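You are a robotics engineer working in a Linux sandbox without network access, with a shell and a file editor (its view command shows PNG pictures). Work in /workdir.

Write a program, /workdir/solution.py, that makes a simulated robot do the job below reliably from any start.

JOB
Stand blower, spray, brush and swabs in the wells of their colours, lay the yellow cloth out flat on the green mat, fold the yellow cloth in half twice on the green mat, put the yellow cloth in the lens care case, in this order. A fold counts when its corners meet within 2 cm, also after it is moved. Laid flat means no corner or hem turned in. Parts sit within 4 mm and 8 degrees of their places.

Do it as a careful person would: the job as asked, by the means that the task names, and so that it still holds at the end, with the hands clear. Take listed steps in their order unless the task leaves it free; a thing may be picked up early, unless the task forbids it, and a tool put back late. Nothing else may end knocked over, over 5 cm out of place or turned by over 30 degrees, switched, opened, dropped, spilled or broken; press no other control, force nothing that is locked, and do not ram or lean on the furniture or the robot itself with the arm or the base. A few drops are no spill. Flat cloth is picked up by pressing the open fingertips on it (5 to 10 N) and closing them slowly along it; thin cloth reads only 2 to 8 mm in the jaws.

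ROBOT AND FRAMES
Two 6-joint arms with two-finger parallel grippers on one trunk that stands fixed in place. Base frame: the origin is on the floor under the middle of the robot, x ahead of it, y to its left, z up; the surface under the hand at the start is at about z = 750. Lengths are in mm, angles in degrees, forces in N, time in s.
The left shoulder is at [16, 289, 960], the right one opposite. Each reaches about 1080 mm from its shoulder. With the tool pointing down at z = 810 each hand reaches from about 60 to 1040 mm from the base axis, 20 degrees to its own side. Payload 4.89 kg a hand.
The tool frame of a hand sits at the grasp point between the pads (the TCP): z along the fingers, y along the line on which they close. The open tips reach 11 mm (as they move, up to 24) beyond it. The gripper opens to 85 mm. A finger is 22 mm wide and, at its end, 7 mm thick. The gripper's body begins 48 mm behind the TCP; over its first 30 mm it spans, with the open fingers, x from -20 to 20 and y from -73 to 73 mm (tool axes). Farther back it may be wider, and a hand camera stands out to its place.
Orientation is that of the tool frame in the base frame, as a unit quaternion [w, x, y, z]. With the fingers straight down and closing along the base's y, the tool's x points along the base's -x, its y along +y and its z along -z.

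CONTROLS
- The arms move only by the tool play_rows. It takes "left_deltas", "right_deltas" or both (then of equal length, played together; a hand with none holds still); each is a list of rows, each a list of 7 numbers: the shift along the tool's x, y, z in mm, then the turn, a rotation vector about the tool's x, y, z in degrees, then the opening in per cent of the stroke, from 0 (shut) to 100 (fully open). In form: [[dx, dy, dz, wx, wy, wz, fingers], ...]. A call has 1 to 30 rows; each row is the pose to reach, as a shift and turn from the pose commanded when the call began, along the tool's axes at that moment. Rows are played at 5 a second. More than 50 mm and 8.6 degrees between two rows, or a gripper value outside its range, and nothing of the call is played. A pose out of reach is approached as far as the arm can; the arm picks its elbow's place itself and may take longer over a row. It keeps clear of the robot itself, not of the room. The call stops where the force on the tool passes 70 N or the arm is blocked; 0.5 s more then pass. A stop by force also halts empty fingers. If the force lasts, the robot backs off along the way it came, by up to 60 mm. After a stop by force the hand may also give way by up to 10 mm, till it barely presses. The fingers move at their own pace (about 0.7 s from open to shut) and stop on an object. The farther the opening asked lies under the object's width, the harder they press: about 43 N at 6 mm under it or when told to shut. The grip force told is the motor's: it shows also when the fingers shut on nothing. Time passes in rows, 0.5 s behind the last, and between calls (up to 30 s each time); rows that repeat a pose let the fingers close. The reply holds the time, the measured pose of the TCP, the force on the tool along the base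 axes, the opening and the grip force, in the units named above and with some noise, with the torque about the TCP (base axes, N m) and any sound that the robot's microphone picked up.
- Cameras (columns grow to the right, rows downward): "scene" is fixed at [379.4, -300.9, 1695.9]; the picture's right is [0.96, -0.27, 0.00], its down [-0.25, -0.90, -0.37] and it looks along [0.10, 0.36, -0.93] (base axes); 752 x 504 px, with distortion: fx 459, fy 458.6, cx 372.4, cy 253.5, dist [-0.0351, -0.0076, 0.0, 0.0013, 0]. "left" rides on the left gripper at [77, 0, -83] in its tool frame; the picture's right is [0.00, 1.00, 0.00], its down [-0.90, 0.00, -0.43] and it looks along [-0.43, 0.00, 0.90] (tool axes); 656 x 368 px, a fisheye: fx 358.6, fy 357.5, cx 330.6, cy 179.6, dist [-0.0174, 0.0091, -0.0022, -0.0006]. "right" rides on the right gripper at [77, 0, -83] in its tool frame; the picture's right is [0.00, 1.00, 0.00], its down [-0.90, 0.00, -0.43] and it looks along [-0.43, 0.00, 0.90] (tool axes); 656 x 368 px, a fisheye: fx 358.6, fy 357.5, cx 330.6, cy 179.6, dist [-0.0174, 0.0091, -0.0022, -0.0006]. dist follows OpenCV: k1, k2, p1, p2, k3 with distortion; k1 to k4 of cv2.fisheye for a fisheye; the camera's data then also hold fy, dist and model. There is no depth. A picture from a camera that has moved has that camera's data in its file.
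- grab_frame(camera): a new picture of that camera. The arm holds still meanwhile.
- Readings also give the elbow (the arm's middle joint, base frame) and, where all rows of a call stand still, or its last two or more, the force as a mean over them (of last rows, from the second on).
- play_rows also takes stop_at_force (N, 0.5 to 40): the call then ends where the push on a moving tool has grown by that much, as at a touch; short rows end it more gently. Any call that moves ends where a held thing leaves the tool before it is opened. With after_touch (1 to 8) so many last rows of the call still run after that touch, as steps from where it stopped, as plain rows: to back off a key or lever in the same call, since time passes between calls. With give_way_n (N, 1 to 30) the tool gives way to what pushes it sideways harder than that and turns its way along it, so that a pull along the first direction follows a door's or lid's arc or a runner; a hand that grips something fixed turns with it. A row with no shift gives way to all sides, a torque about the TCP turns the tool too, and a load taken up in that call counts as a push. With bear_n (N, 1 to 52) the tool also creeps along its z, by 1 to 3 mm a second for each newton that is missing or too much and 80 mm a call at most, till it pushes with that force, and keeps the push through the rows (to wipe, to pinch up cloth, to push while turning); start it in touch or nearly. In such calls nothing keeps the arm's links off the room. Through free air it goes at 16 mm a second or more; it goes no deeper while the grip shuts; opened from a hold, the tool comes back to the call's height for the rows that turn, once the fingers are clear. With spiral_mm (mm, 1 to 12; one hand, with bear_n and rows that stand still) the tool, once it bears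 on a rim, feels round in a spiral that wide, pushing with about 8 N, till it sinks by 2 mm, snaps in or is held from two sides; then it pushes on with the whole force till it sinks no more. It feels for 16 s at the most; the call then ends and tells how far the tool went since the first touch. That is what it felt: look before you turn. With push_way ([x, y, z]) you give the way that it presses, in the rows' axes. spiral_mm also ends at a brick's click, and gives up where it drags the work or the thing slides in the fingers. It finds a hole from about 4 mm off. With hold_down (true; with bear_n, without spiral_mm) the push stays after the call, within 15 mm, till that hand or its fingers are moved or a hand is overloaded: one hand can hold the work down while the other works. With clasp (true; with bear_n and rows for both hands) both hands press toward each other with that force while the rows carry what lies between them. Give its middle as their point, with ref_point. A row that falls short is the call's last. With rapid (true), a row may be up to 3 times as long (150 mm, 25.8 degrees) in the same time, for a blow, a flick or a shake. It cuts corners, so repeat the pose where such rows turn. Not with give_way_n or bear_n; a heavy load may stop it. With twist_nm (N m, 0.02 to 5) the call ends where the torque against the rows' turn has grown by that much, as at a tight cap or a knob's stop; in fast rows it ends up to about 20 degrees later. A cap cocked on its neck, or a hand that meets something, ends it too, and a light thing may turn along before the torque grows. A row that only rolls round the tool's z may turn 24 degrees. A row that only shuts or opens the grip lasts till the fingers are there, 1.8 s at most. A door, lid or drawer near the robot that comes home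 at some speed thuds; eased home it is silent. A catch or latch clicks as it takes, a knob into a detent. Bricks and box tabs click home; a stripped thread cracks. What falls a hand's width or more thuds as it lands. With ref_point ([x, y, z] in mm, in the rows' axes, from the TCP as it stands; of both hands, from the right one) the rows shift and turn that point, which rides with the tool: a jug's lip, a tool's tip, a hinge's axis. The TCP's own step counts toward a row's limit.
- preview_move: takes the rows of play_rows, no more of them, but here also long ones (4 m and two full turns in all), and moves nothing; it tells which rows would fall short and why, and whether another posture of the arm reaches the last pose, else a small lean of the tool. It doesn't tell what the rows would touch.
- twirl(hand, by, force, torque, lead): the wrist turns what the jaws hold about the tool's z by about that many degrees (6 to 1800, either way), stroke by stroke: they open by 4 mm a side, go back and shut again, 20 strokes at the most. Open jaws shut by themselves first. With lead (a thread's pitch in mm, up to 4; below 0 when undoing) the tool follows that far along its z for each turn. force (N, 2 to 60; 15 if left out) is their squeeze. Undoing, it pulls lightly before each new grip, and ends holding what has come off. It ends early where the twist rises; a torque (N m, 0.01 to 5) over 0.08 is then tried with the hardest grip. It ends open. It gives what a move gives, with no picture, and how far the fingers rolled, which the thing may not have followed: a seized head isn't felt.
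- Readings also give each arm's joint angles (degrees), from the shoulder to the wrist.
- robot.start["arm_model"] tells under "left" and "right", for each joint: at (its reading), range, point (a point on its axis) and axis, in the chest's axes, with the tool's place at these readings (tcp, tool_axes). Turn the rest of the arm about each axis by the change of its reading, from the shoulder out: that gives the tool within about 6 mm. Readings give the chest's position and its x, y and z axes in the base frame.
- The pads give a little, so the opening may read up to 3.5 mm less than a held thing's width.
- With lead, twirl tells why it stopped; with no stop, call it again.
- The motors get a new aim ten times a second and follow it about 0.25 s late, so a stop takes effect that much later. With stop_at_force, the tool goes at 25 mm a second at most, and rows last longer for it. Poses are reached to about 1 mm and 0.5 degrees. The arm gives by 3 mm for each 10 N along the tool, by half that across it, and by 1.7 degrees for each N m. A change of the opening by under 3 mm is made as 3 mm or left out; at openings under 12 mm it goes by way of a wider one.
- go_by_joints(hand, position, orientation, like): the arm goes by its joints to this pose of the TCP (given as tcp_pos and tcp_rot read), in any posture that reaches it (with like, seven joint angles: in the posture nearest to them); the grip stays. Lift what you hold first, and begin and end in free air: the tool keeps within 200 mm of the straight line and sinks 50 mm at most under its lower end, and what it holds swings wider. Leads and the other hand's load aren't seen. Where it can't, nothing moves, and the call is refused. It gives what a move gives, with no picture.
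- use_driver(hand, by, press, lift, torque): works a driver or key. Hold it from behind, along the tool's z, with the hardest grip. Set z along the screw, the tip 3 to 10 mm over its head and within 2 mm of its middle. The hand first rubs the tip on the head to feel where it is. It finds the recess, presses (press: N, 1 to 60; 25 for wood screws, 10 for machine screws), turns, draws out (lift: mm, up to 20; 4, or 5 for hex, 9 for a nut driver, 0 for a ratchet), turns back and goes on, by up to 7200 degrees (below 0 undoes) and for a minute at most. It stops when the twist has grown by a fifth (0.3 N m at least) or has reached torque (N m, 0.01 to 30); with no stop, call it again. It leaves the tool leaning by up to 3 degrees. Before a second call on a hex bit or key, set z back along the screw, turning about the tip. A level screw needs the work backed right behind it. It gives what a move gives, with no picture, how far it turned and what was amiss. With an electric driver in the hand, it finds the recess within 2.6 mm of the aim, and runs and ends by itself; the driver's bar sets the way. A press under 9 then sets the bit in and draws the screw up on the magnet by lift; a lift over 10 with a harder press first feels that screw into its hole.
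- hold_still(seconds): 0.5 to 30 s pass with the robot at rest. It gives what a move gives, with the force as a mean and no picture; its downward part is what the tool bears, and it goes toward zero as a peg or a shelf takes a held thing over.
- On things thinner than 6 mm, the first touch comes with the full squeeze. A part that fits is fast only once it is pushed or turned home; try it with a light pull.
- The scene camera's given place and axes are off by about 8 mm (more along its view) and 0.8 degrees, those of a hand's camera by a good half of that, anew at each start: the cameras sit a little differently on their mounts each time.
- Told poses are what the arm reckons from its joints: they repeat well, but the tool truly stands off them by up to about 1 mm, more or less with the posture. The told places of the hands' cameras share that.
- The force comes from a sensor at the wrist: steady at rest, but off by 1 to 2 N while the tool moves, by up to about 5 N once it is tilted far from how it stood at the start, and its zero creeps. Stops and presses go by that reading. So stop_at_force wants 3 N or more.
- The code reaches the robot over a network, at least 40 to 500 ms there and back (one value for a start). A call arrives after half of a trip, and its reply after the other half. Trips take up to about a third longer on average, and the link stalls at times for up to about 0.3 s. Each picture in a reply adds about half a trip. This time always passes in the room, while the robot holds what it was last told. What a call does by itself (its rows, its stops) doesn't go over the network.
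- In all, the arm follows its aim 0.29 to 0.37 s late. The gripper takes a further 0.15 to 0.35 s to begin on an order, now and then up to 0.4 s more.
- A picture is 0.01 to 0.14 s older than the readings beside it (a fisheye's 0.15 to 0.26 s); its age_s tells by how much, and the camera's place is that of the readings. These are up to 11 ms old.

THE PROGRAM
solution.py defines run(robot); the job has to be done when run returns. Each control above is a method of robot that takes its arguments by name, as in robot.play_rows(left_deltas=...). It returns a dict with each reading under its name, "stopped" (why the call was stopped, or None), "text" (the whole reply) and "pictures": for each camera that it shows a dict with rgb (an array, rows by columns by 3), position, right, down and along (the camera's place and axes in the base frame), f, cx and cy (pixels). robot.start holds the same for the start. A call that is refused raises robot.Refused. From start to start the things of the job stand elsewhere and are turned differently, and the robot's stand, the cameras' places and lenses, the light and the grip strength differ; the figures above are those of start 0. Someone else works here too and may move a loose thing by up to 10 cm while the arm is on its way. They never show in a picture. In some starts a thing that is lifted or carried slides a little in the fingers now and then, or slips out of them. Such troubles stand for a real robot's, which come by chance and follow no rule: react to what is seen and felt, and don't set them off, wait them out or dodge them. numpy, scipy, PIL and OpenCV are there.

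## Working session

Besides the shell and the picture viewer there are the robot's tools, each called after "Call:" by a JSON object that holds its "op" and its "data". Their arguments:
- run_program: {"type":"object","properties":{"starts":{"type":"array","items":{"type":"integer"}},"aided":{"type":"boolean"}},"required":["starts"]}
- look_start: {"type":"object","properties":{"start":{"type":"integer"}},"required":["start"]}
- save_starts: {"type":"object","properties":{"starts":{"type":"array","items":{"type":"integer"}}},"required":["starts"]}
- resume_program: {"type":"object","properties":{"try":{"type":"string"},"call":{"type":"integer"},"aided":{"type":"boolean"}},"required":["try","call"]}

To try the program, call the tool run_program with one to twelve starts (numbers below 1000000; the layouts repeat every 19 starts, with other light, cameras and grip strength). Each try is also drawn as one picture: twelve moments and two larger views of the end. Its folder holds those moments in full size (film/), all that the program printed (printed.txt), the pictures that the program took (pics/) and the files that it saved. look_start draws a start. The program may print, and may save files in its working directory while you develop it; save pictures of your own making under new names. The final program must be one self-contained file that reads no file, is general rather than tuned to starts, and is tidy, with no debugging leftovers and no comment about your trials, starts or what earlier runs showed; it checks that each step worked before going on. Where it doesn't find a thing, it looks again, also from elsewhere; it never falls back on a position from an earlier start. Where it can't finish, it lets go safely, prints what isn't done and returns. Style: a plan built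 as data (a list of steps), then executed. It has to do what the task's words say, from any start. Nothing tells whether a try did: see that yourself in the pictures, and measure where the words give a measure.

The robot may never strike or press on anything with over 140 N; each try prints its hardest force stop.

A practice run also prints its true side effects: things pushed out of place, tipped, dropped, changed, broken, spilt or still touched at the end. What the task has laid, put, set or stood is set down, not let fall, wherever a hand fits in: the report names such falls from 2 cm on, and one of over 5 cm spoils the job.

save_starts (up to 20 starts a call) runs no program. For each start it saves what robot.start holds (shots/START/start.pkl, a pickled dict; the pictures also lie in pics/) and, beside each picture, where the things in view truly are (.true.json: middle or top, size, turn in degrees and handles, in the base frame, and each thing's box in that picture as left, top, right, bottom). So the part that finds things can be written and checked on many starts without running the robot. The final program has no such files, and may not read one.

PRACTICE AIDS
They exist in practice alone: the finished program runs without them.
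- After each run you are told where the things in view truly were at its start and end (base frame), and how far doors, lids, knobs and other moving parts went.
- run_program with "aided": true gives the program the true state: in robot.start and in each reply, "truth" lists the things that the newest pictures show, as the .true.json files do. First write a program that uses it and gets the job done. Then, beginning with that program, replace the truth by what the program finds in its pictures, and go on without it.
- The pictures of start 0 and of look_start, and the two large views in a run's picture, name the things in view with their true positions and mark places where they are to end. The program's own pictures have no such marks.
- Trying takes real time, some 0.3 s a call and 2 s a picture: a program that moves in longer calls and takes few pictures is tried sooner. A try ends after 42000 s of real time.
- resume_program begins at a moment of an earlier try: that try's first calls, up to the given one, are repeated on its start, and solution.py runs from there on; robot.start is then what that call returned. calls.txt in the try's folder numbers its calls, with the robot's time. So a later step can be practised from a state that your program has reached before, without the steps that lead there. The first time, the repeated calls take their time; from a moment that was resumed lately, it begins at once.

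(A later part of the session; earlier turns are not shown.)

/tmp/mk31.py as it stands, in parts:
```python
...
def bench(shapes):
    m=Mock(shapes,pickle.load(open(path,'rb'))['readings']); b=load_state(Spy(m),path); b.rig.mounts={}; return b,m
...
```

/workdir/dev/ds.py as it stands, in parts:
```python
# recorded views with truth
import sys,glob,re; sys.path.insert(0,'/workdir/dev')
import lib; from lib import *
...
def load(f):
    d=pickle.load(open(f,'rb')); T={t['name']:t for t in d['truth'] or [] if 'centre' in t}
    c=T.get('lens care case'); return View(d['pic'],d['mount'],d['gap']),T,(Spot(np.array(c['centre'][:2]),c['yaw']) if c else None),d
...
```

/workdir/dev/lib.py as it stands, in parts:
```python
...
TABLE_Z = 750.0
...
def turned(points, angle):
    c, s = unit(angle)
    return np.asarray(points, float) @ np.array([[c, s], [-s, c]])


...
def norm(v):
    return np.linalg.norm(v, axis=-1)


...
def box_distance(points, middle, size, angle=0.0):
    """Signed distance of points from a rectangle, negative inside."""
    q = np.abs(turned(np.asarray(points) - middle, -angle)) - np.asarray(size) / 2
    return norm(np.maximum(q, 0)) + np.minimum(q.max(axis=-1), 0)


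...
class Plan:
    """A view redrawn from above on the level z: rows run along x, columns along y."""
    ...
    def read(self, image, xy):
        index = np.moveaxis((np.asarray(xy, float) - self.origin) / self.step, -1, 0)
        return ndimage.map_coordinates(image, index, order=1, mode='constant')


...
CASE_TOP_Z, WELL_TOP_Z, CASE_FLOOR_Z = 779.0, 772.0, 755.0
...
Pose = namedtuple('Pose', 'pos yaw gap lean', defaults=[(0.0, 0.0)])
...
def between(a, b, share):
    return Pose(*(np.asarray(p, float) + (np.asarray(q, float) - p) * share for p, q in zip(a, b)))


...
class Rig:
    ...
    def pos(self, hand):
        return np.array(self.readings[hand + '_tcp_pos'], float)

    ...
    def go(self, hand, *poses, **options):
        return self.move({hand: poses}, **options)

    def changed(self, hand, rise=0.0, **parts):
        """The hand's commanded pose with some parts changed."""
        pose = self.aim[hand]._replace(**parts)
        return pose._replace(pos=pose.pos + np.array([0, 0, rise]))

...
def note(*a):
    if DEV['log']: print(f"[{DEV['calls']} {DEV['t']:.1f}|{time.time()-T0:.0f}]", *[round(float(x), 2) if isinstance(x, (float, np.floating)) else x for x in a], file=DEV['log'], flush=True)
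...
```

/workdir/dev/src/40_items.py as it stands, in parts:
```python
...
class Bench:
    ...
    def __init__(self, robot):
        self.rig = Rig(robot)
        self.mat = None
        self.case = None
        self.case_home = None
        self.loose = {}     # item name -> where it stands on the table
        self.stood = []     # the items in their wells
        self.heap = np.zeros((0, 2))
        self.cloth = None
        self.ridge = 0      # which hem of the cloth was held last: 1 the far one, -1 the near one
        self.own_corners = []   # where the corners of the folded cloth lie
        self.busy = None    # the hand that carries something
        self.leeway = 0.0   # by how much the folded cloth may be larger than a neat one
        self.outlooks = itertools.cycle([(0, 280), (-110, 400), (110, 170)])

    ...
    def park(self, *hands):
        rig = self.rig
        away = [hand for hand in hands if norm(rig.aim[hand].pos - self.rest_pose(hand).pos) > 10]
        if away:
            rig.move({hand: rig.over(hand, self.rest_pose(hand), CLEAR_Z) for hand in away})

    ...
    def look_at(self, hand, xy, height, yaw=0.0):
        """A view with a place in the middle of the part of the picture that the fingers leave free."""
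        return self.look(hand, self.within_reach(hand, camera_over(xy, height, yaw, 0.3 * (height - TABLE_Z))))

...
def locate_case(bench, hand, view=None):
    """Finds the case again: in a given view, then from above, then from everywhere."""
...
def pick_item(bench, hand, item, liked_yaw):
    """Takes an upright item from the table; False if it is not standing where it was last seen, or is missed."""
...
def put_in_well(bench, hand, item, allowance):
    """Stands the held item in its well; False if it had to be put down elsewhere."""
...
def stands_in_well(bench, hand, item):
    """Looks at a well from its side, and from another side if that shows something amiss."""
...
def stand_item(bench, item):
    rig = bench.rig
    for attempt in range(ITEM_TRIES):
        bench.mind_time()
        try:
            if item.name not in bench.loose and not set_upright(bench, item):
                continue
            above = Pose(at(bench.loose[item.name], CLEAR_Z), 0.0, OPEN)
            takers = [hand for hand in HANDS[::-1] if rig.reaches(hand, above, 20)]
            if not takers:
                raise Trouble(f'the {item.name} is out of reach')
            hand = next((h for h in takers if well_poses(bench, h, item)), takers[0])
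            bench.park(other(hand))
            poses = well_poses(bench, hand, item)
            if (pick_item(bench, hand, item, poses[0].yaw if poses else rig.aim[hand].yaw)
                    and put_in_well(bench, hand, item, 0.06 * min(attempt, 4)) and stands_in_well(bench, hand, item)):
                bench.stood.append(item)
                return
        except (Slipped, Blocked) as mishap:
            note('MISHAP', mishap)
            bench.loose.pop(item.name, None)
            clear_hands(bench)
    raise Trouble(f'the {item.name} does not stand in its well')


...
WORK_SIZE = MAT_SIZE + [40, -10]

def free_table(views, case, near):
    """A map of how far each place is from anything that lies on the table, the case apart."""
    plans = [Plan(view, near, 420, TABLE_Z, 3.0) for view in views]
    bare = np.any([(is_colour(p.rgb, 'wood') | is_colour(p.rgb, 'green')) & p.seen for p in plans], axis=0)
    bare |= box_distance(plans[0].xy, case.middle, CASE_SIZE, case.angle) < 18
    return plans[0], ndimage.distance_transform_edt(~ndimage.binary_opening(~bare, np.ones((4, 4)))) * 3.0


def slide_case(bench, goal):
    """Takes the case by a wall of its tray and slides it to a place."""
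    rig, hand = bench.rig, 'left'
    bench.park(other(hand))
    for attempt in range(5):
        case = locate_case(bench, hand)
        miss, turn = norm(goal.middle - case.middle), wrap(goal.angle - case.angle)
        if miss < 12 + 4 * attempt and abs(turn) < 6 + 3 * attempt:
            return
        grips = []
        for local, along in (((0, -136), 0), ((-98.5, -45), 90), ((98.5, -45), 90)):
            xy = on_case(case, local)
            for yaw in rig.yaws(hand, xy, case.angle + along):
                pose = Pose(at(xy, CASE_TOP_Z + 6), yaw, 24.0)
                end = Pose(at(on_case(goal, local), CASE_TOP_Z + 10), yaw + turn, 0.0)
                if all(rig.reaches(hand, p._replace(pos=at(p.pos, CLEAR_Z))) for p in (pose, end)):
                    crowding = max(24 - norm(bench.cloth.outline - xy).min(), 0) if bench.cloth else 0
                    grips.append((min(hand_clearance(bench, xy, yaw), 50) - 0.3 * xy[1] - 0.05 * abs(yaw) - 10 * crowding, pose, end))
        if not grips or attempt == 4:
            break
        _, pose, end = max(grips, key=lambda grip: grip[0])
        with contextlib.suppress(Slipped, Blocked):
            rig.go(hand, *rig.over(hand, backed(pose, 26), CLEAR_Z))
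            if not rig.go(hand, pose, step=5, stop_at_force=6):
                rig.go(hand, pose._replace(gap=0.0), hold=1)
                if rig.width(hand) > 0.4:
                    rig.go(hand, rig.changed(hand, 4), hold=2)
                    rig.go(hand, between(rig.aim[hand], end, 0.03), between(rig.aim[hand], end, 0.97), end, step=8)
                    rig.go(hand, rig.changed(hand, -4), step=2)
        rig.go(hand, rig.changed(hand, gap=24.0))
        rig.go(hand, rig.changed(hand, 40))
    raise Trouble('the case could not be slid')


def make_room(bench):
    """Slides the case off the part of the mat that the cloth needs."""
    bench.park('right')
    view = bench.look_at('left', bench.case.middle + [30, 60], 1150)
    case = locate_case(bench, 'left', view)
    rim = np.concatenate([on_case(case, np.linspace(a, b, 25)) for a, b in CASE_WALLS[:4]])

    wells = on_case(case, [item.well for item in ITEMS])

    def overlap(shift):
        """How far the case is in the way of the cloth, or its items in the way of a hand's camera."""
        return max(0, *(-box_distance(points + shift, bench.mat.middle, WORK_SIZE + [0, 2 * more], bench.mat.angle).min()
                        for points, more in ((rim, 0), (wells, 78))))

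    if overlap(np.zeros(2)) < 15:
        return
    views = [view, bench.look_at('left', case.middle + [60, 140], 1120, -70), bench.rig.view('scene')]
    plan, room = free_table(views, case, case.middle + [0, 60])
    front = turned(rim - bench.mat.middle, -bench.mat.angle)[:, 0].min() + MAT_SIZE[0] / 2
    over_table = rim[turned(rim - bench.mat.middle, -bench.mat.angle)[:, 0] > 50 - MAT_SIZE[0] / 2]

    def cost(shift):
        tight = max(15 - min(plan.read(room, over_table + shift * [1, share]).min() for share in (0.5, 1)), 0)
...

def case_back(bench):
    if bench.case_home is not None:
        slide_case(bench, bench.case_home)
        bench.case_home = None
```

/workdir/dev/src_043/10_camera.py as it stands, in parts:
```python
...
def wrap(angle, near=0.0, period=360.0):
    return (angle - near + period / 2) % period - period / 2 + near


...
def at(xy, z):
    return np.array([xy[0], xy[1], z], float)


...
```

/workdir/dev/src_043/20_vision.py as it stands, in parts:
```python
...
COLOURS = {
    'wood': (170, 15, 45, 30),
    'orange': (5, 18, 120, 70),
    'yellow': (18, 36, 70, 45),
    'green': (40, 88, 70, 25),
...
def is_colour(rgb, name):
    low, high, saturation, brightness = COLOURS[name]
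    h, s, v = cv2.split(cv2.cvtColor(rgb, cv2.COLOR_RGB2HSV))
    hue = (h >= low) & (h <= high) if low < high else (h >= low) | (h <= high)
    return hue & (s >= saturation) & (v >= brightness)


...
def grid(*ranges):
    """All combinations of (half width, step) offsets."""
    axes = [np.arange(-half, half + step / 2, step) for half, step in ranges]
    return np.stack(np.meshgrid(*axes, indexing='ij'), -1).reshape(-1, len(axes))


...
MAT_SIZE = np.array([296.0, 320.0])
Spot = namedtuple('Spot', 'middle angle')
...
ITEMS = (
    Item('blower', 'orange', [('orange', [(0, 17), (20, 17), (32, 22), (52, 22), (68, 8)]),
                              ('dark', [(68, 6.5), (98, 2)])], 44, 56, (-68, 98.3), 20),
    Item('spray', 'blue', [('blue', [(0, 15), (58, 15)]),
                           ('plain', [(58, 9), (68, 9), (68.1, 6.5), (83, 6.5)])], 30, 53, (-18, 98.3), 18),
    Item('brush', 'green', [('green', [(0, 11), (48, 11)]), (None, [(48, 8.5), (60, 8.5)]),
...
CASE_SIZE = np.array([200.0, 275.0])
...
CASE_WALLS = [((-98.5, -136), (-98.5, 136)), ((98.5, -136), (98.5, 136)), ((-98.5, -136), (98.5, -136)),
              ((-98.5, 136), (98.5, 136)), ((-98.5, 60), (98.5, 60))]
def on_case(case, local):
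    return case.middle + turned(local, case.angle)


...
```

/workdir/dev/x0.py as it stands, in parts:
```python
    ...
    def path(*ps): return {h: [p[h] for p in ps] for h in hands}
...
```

View /tmp/m.jpg

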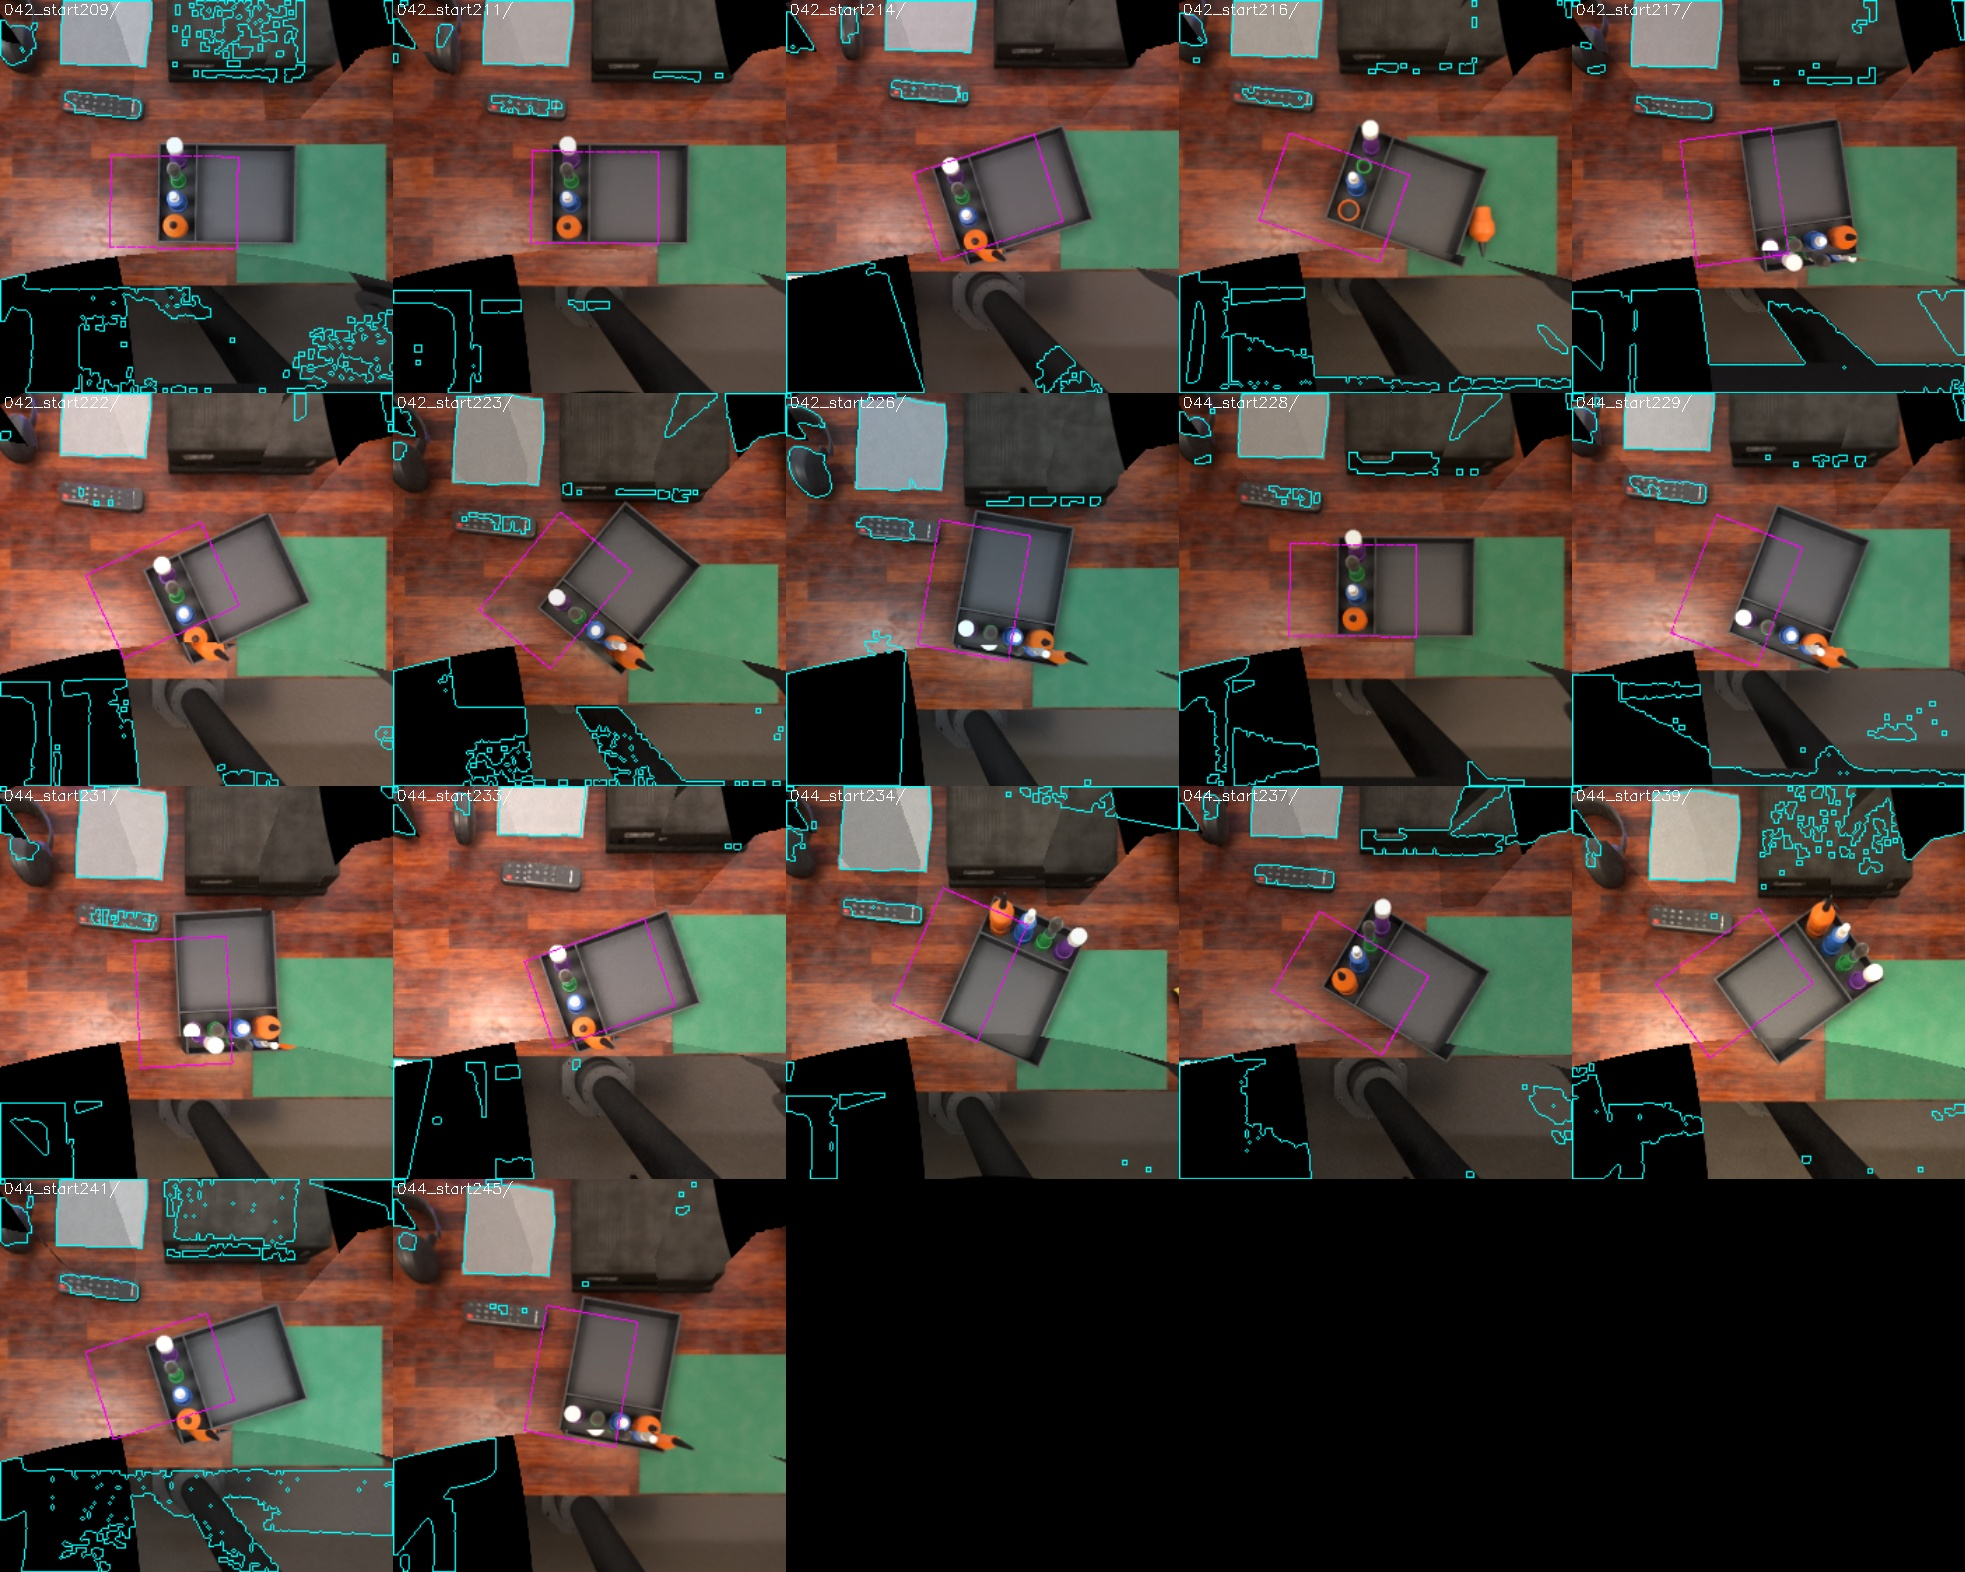

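```bash
cd /workdir/dev; cp -r src src_044; python3 - <<'E'
import re
p='src/40_items.py'; s=open(p).read()
old=s[s.index("def free_table("):s.index("def slide_case(")]
new='''def free_table(views, case, near):
    """A map of how far each place is from anything that lies on the table, the case apart."""
    plans = [Plan(view, near, 420, TABLE_Z, 3.0) for view in views]
    bare = np.any([(is_colour(p.rgb, 'bare wood') | is_colour(p.rgb, 'green')) & p.seen for p in plans], axis=0)
    bare |= box_distance(plans[0].xy, case.middle, CASE_SIZE, case.angle) < 18
    return plans[0], ndimage.distance_transform_edt(~ndimage.binary_opening(~bare, np.ones((4, 4)))) * 3.0


def case_rim(case):
    return np.concatenate([on_case(case, np.linspace(a, b, 40)) for a, b in CASE_WALLS[:4]])


def in_the_way(mat, case):
    """How far the case reaches into the room that the cloth needs, or its items into that of a hand's camera."""
    wells = on_case(case, [item.well for item in ITEMS])
    return max(0, *(-box_distance(points, mat.middle, WORK_SIZE + [0, 2 * more], mat.angle).min()
                    for points, more in ((case_rim(case), 0), (wells, 78))))


def place_aside(mat, case, views):
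    """Where the case is least in the way; it gets there ahead or back first, then to the side, past what lies about."""
    plan, room = free_table(views, case, case.middle + [0, 60])
    rim = case_rim(case)
    from_edge = turned(rim - mat.middle, -mat.angle)[:, 0] + MAT_SIZE[0] / 2

    def cost(shift):
        tight = sum(max(18 - plan.read(room, rim[from_edge + shift[0] > 50] + shift * [1, share]).min(), 0)
                    for share in np.linspace(0, 1, 6))
        overhang = max(min(from_edge.min(), 0) - from_edge.min() - shift[0], 0)
        return norm(shift) + 6 * in_the_way(mat, Spot(case.middle + shift, case.angle)) + 30 * (tight + overhang)

    return Spot(case.middle + min(grid((70, 10), (110, 5)) + [-30, 110], key=cost), case.angle)


'''
s=s.replace(old,new)
old=s[s.index("def make_room("):s.index("def case_back(")]
new='''def make_room(bench):
    """Slides the case off the part of the mat that the cloth needs."""
    bench.park('right')
    view = bench.look_at('left', bench.case.middle + [30, 60], 1150)
    case = locate_case(bench, 'left', view)
    if in_the_way(bench.mat, case) < 15:
        return
    views = [view, bench.look_at('left', case.middle + [60, 140], 1120, -70), bench.rig.view('scene')]
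    bench.case_home = bench.case_home or case
    goal = place_aside(bench.mat, case, views)
    note('shift', goal.middle - case.middle)
    slide_case(bench, goal)


'''
s=s.replace(old,new)
open(p,'w').write(s)
p='src/20_vision.py'; s=open(p).read()
s=s.replace("""    'wood': (170, 15, 45, 30),
""","""    'wood': (170, 15, 45, 30),
    'bare wood': (170, 15, 90, 45),
""")
open(p,'w').write(s)
E
./mk.sh; cat > /tmp/ft.py <<'E'
import sys; sys.path.insert(0,'/workdir/dev')
from ds import *
import re
tiles=[]
for lg in sorted(glob.glob('/workdir/runs/04[24]_*/log.txt')+glob.glob('/workdir/runs/043_start17[29]/log.txt')+glob.glob('/workdir/runs/041_start178/log.txt')):
    t=open(lg).read().split('\n')
    for i,l in enumerate(t):
        if '] shift' in l:
            n=int(l[1:].split()[0]); sh0=np.array([float(x) for x in re.findall(r'-?\d+\.',l.split('shift')[1])[:2]])
            c=[x for x in t[:i] if '] case [' in x][-1]; cs=[float(x) for x in c.split('case [')[1].split(']')[0].split()]
            d=lg[:-7]; vs=[load(d+f'v{n-3:03d}_left.pkl')[0],load(d+f'v{n-1:03d}_left.pkl')[0],load(d+f'v{n:03d}_scene.pkl')[0]]
            case=Spot(np.array(cs[:2]),cs[2]); mat=Spot(*pickle.load(open(sorted(glob.glob(d+'state_*.pkl'))[0],'rb'))['bench']['mat'][1])
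            t0=time.time(); goal=place_aside(mat,case,vs); sh=goal.middle-case.middle; print(d[-13:],sh0,sh,round(in_the_way(mat,goal)),round(time.time()-t0,1))
            plan,room=free_table(vs,case,case.middle+[0,60])
            im=plan.rgb.copy(); p2=Plan(vs[1],case.middle+[0,60],420,TABLE_Z,3.0); im[~plan.seen]=p2.rgb[~plan.seen]
            e=(room==0)&~ndimage.binary_erosion(room==0); im[e]=(0,255,255)
            rim=np.concatenate([on_case(case,np.linspace(a,b,80)) for a,b in CASE_WALLS[:4]])+sh
            ij=((rim-plan.origin)/3).astype(int).clip(0,im.shape[0]-1); im[ij[:,0],ij[:,1]]=(255,0,255)
            im=cv2.resize(im[::-1,::-1][:230],None,fx=1.3,fy=1.3); cv2.putText(im,d[-13:],(3,14),0,.5,(255,255,255),1); tiles.append(im)
            break
while len(tiles)%5: tiles.append(tiles[0]*0)
cv2.imwrite('/tmp/m.jpg',np.vstack([np.hstack(tiles[i:i+5]) for i in range(0,len(tiles),5)])[...,::-1])
E
python3 /tmp/ft.py
```

```text
041_start178/ [  0. 150.] [  0. 150.] 0 0.3
042_start209/ [-10. 110.] [ 10. 110.] 0 0.3
042_start211/ [ 0. 50.] [ 0. 50.] 0 0.3
042_start214/ [ 0. 50.] [ 0. 50.] 0 0.2
042_start216/ [  0. 150.] [  0. 150.] 0 0.2
042_start217/ [  0. 135.] [ 10. 125.] 8 0.2
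042_start222/ [  0. 135.] [  0. 135.] 0 0.2
042_start223/ [  0. 135.] [-20. 135.] 0 0.2
042_start226/ [ 0. 80.] [-70.  80.] 0 0.2
043_start172/ [  0. 130.] [  0. 130.] 0 0.2
043_start179/ [  0. 135.] [  0. 135.] 0 0.2
044_start228/ [  0. 110.] [  0. 110.] 1 0.2
044_start229/ [  0. 130.] [ 20. 130.] 0 0.2
044_start231/ [-40.  90.] [-50.  90.] 0 0.2
044_start233/ [ 0. 40.] [ 0. 40.] 1 0.2
044_start234/ [ 40. 110.] [20. 80.] 27 0.2
044_start237/ [  0. 115.] [  0. 115.] 0 0.2
044_start239/ [  0. 135.] [-40. 135.] 0 0.3
044_start241/ [  0. 140.] [ 40. 110.] 30 0.2
044_start245/ [ 0. 80.] [-70.  80.] 0 0.2
```

View /tmp/m.jpg

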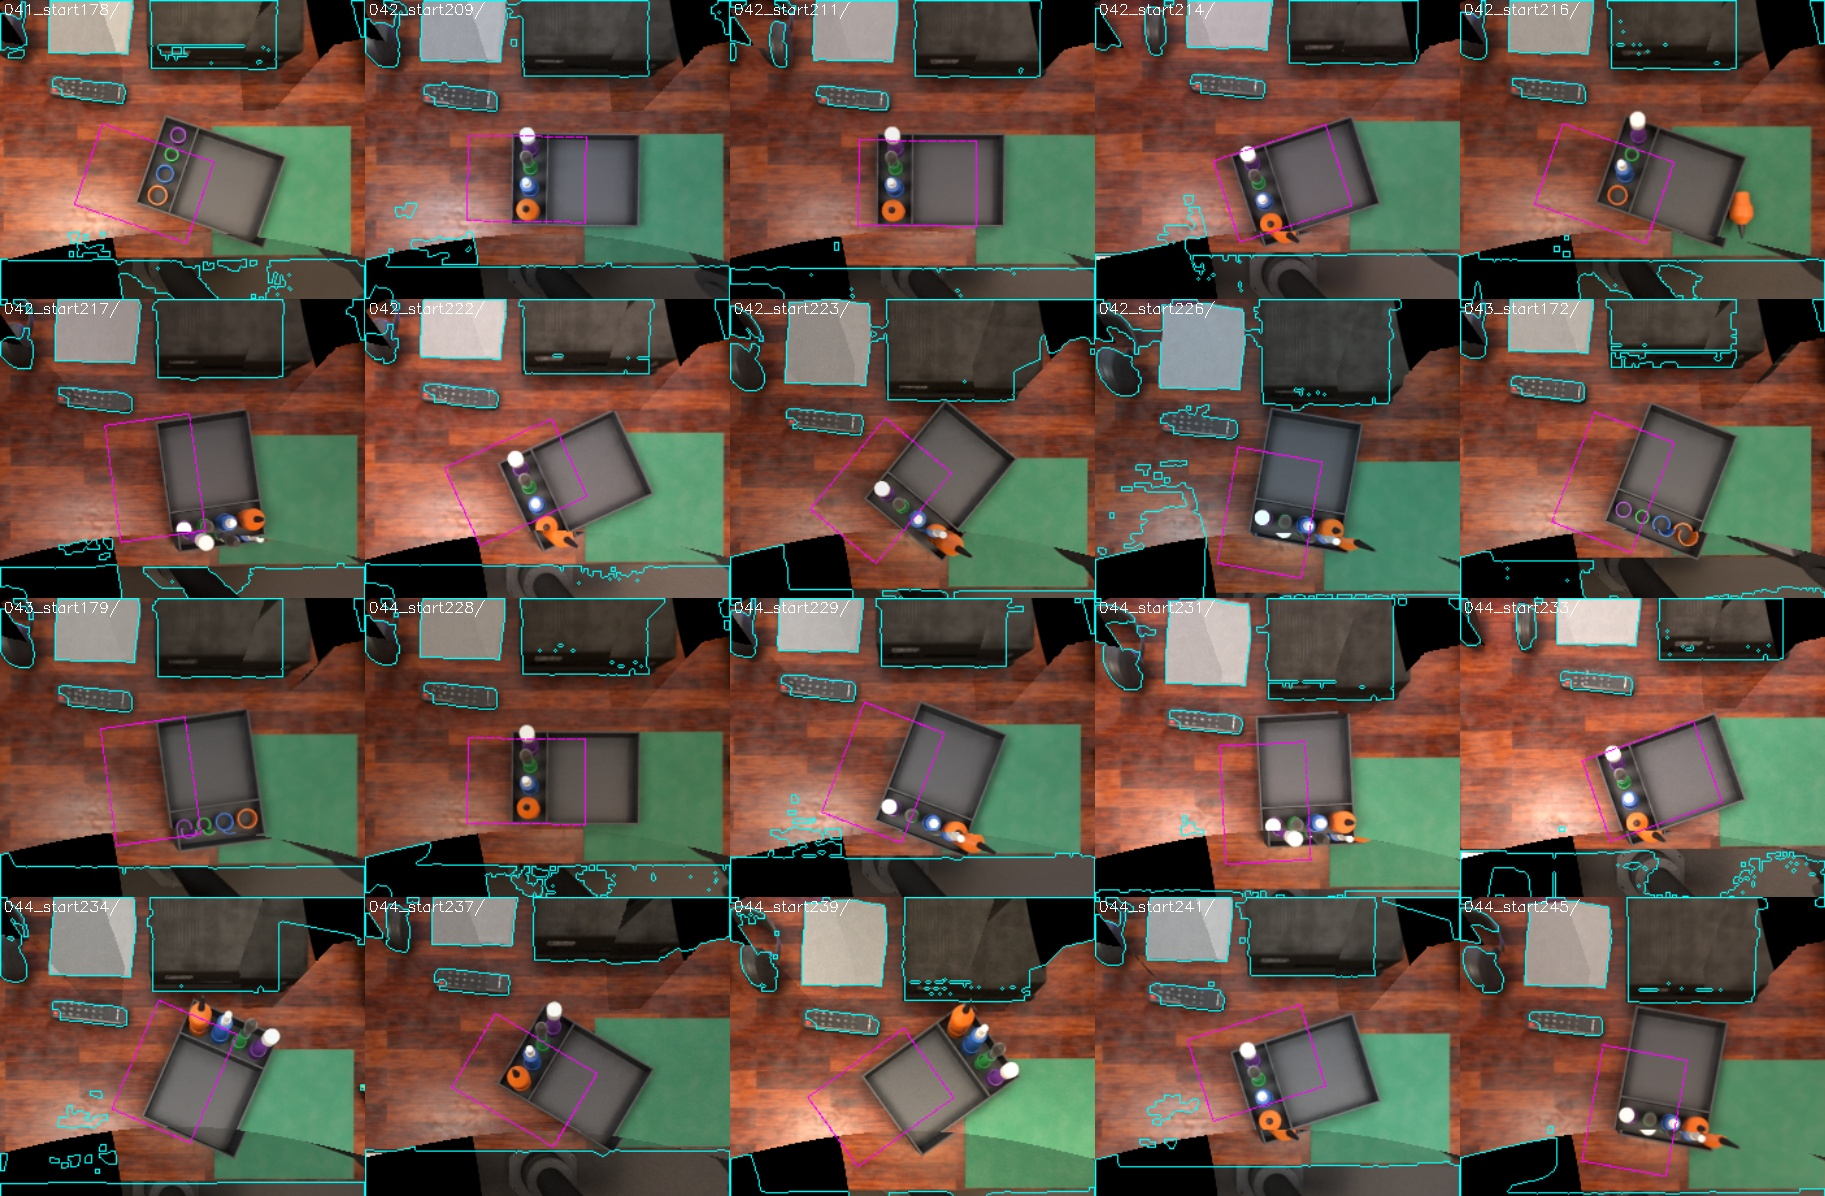

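```bash
cd /workdir/dev; python3 - <<'E'
p='src/20_vision.py'; s=open(p).read()
s=s.replace("""    'bare wood': (170, 15, 90, 45),
""","""    'dull wood': (170, 15, 90, 45),
    'shiny wood': (155, 15, 30, 140),
""")
open(p,'w').write(s)
p='src/40_items.py'; s=open(p).read()
s=s.replace("""np.any([(is_colour(p.rgb, 'bare wood') | is_colour(p.rgb, 'green')) & p.seen for p in plans], axis=0)""",
"""np.any([is_colour(p.rgb, name) & p.seen for p in plans for name in ('dull wood', 'shiny wood', 'green')], axis=0)""")
open(p,'w').write(s)
E
./mk.sh; python3 /tmp/ft.py
```

```text
041_start178/ [  0. 150.] [  0. 150.] 0 0.2
042_start209/ [-10. 110.] [-10. 110.] 0 0.3
042_start211/ [ 0. 50.] [ 0. 50.] 0 0.3
042_start214/ [ 0. 50.] [ 0. 50.] 0 0.2
042_start216/ [  0. 150.] [  0. 150.] 0 0.2
042_start217/ [  0. 135.] [ 10. 125.] 8 0.2
042_start222/ [  0. 135.] [  0. 135.] 0 0.3
042_start223/ [  0. 135.] [-20. 135.] 0 0.3
042_start226/ [ 0. 80.] [-70.  80.] 0 0.2
043_start172/ [  0. 130.] [  0. 130.] 0 0.2
043_start179/ [  0. 135.] [  0. 135.] 0 0.2
044_start228/ [  0. 110.] [  0. 110.] 1 0.2
044_start229/ [  0. 130.] [  0. 130.] 0 0.2
044_start231/ [-40.  90.] [-40.  90.] 0 0.2
044_start233/ [ 0. 40.] [ 0. 40.] 1 0.2
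044_start234/ [ 40. 110.] [ 20. 105.] 10 0.2
044_start237/ [  0. 115.] [  0. 115.] 0 0.2
044_start239/ [  0. 135.] [-30. 135.] 0 0.3
044_start241/ [  0. 140.] [  0. 140.] 0 0.2
044_start245/ [ 0. 80.] [-70.  80.] 0 0.2
```

View /tmp/m.jpg

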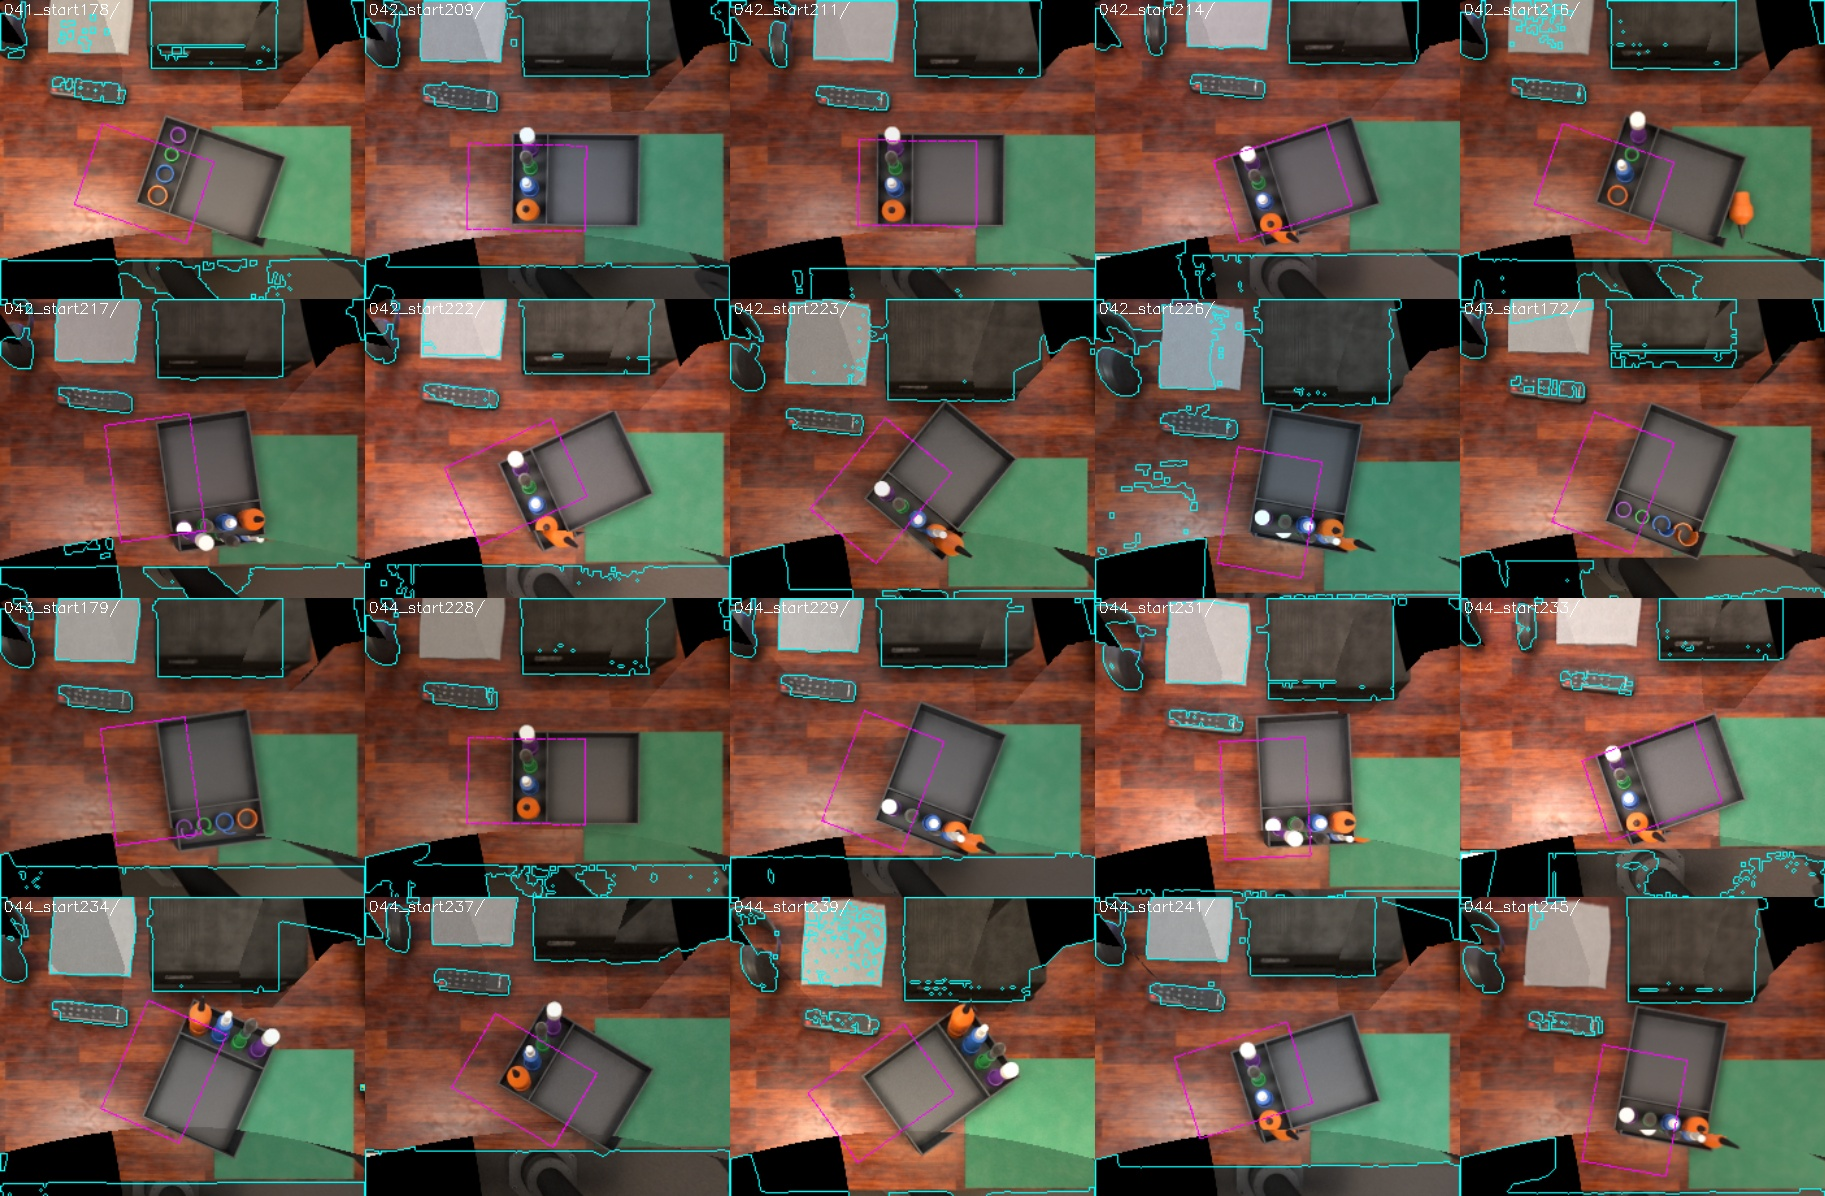

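```bash
cd /workdir; sed -i "s/'shiny wood': (155, 15, 30, 140)/'shiny wood': (155, 15, 38, 140)/" dev/src/20_vision.py; python3 - <<'E'
import glob,re,numpy as np
for lg in sorted(glob.glob('runs/04[24]_*/log.txt')):
    t=open(lg).read().split('\n'); out=[]
    for i,l in enumerate(t):
        if '] depth ' in l:
            w=[x for x in t[:i] if '] well [' in x][-1]; w=[float(x) for x in w.split('well [')[1].split(']')[0].split()]
            nm=[x for x in t[:i] if '] slid ' in x][-1].split()[3:5]
            c=[x for x in t[i:] if '] case [' in x]
            if not c: continue
            c=[float(x) for x in c[0].split('case [')[1].split(']')[0].split()]
            sp=t[i+2] if '] spiral' in t[i+2] else None
            d=float(l.split()[-1])
            if sp: out.append(f"{nm[0][:3]}{nm[1]} d{d:.0f} {sp.split('spiral')[1].strip()} mv{np.hypot(c[0]-w[0],c[1]-w[1]):.0f}/{(c[2]-w[2]+180)%360-180:.0f}")
    print(lg[5:17],' | '.join(re.sub(r'\s+',' ',o) for o in out))
E
```

```text
042_start209 spr1 d3 18.0 [ 1.92 0.21 -27. ] mv1/-0 | bru0 d1 16.9 [ 2.63 0.02 -25.9 ] mv0/0
042_start211 swa0 d5 19.0 [ -1.88 -4.27 -28. ] mv3/-0
042_start213 bru3 d-0 14.0 [ 0.29 -0.2 -23. ] mv1/0
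042_start214 bru1 d3 16.7 [ -0.01 -9.51 -25.7 ] mv11/-1
042_start216 spr0 d3 16.5 [ 0.41 0.43 -25.5 ] mv1/-0 | swa0 d4 19.8 [ -2. -0.88 -28.8 ] mv1/0
042_start217 
042_start221 spr-2 d4 17.1 [ -2.67 5.09 -26.1 ] mv5/-0
042_start222 blo0 d4 16.5 [ -1.05 -1.1 -25.5 ] mv3/1 | spr-1 d5 18.7 [ -9.74 4.12 -27.7 ] mv10/5 | bru-3 d4 19.0 [ 1.6 -0.66 -28. ] mv1/0 | swa1 d3 16.0 [ -6.68 -3.07 -25. ] mv2/1
042_start223 spr-2 d2 15.9 [-11.82 1.64 -24.9 ] mv19/14 | bru1 d1 16.2 [ -6.67 3.77 -25.2 ] mv6/5
042_start224 
042_start226 
042_start227 
044_start228 bru0 d3 15.9 [ 0.61 -1.57 -24.9 ] mv2/1
044_start229 spr-1 d2 14.7 [ 0.59 1.03 -23.7 ] mv2/-0 | bru-2 d3 16.6 [ -3.33 -4.82 -25.6 ] mv4/0
044_start231 blo2 d0 13.7 [ -2.72 -4.63 -22.7 ] mv4/1 | bru6 d2 18.0 [ 0.2 -3.84 -27. ] mv1/-0 | swa0 d3 18.3 [ 0.77 -1.34 -27.3 ] mv0/-0
044_start233 blo2 d3 17.4 [-10.06 3.46 -26.4 ] mv9/1 | spr-1 d3 16.8 [ -0.31 0.44 -25.8 ] mv2/-0 | bru-1 d2 16.1 [ 0.47 0.5 -25.1 ] mv1/-0
044_start234 spr-1 d4 17.7 [ -6.35 -7.33 -26.7 ] mv5/-8 | bru-2 d3 16.8 [ 2.98 -1.02 -25.8 ] mv8/4 | swa-1 d4 18.0 [ -0.67 -5.46 -27. ] mv4/3
044_start237 blo3 d7 21.3 [ -7.07 -0.04 -30.3 ] mv4/1 | bru-2 d5 18.4 [ -1.15 4.44 -27.4 ] mv1/0
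044_start238 spr3 d4 18.3 [ 0.54 -5.5 -27.3 ] mv4/-1 | swa0 d4 19.5 [ 2.07 0.47 -28.5 ] mv0/0
044_start239 blo6 d9 10.4 [ -0.29 0.68 -19.4 ] mv4/-2 | spr0 d4 17.2 [-10.06 -1.14 -26.2 ] mv34/-25
044_start240 
044_start241 bru-1 d4 18.1 [ 1.55 -1.02 -27.1 ] mv1/0
044_start244 bru-2 d6 19.4 [ 2.82 0.51 -28.4 ] mv1/0 | swa1 d5 20.1 [ -0.88 5.82 -29.1 ] mv2/-1
044_start245 spr-1 d1 15.3 [ -0.37 0.68 -24.3 ] mv0/-0 | bru-1 d3 16.3 [ -0.43 -0.23 -25.3 ] mv0/-0
```

```bash
cd /workdir/dev; python3 - <<'E'
p='src/40_items.py'; s=open(p).read()
s=s.replace("""        self.case_home = None
        self.loose""","""        self.case_home = None
        self.case_drift = np.zeros(3)   # how far the case was shifted and turned as the items went in
        self.loose""")
s=s.replace("""            if (pick_item(bench, hand, item, poses[0].yaw if poses else rig.aim[hand].yaw)
                    and put_in_well(bench, hand, item, 0.06 * min(attempt, 4)) and stands_in_well(bench, hand, item)):
                bench.stood.append(item)
                return
""","""            if (pick_item(bench, hand, item, poses[0].yaw if poses else rig.aim[hand].yaw)
                    and put_in_well(bench, hand, item, 0.06 * min(attempt, 4))):
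                before, stands = bench.case, stands_in_well(bench, hand, item)
                bench.case_drift += at(bench.case.middle - before.middle, wrap(bench.case.angle - before.angle))
                if stands:
                    bench.stood.append(item)
                    return
""")
s=s.replace("""    if in_the_way(bench.mat, case) < 15:
        return
    views = [view, bench.look_at('left', case.middle + [60, 140], 1120, -70), bench.rig.view('scene')]
    bench.case_home = bench.case_home or case
    goal = place_aside(bench.mat, case, views)
    note('shift', goal.middle - case.middle)
    slide_case(bench, goal)
""","""    hinders, shift, turn = in_the_way(bench.mat, case) > 15, bench.case_drift[:2], bench.case_drift[2]
    if hinders or norm(shift) > 25 or abs(turn) > 15:
        bench.case_home, bench.case_drift = bench.case_home or Spot(case.middle - shift, case.angle - turn), np.zeros(3)
    if hinders:
        views = [view, bench.look_at('left', case.middle + [60, 140], 1120, -70), bench.rig.view('scene')]
        goal = place_aside(bench.mat, case, views)
        note('shift', goal.middle - case.middle)
        slide_case(bench, goal)
""")
s=s.replace("""                end = Pose(at(on_case(goal, local), CASE_TOP_Z + 10), yaw + turn, 0.0)""","""                end = Pose(at(on_case(goal, local), CASE_TOP_Z + 12), yaw + turn, 0.0)""")
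s=s.replace("""                    rig.go(hand, rig.changed(hand, 4), hold=2)
                    rig.go(hand, between(rig.aim[hand], end, 0.03), between(rig.aim[hand], end, 0.97), end, step=8)
                    rig.go(hand, rig.changed(hand, -4), step=2)
""","""                    rig.go(hand, rig.changed(hand, 6), hold=2)
                    inner, outer = sorted((rig.aim[hand], end), key=lambda p: p.pos[1])
                    bend = outer._replace(pos=np.array([outer.pos[0], *inner.pos[1:]]))
                    if not rig.go(hand, bend, end, step=5, stop_at_force=6 + 3 * attempt):
                        rig.go(hand, rig.changed(hand, -5), step=2)
""")
open(p,'w').write(s)
E
grep -n "^def at" -A3 src/10_camera.py; cat > /tmp/pk.py <<'E'
import sys; sys.path.insert(0,'/workdir/dev')
from ds import *
rows=[]
for lg in sorted(glob.glob('/workdir/runs/0[34]*_*/log.txt')):
    if int(lg.split('/')[3][:3])<36: continue
    t=open(lg).read().split('\n')
    for i,l in enumerate(t):
        m=re.match(r'\[(\d+) .*\] GAPS (fold2|tray) \[([\d, ]+)\]',l)
        if m:
            n=int(m[1]); fs=sorted(f for k in (n-1,n) for f in glob.glob(lg[:-7]+f'v{k:03d}_*.pkl') if 'scene' not in f)
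            rows.append((lg[14:26],m[2],max(map(int,m[3].split(','))),fs))
pickle.dump(rows,open('/tmp/pk.pkl','wb'))
import collections
print(collections.Counter((r[0][:3],r[1]) for r in rows))
print([(r[0],r[1],r[2]) for r in rows if r[0]>='042'])
E
python3 /tmp/pk.py
```

```text
49:def at(xy, z):
50-    return np.array([xy[0], xy[1], z], float)
51-
52-
Counter({('038', 'tray'): 16, ('044', 'tray'): 16, ('044', 'fold2'): 14, ('038', 'fold2'): 10, ('042', 'fold2'): 7, ('042', 'tray'): 6, ('043', 'fold2'): 6, ('041', 'fold2'): 5, ('043', 'tray'): 5, ('041', 'tray'): 2, ('036', 'fold2'): 1, ('036', 'tray'): 1, ('037', 'tray'): 1})
[('042_start209', 'fold2', 18), ('042_start213', 'fold2', 26), ('042_start213', 'tray', 22), ('042_start213', 'tray', 22), ('042_start214', 'fold2', 24), ('042_start214', 'tray', 21), ('042_start214', 'tray', 21), ('042_start217', 'fold2', 30), ('042_start221', 'fold2', 31), ('042_start223', 'fold2', 23), ('042_start224', 'fold2', 22), ('042_start224', 'tray', 15), ('042_start224', 'tray', 15), ('043_start175', 'fold2', 14), ('043_start175', 'tray', 17), ('043_start179', 'fold2', 14), ('043_start179', 'tray', 54), ('043_start181', 'fold2', 13), ('043_start181', 'tray', 28), ('043_start195', 'fold2', 26), ('043_start200', 'fold2', 18), ('043_start200', 'tray', 28), ('043_start202', 'fold2', 15), ('043_start202', 'tray', 125), ('044_start228', 'fold2', 14), ('044_start228', 'tray', 8), ('044_start228', 'tray', 8), ('044_start229', 'fold2', 15), ('044_start229', 'tray', 12), ('044_start229', 'tray', 12), ('044_start231', 'fold2', 17), ('044_start231', 'tray', 11), ('044_start231', 'tray', 22), ('044_start233', 'fold2', 14), ('044_start233', 'tray', 13), ('044_start233', 'tray', 14), ('044_start234', 'fold2', 14), ('044_start234', 'tray', 9), ('044_start234',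 'tray', 9), ('044_start237', 'fold2', 14), ('044_start238', 'fold2', 25), ('044_start238', 'fold2', 41), ('044_start239', 'fold2', 18), ('044_start239', 'tray', 24), ('044_start239', 'tray', 24), ('044_start240', 'fold2', 14), ('044_start240', 'tray', 12), ('044_start240', 'tray', 12), ('044_start241', 'fold2', 23), ('044_start241', 'tray', 25), ('044_start241', 'tray', 25), ('044_start244', 'fold2', 42), ('044_start245', 'fold2', 21), ('044_start245', 'fold2', 14)]
```

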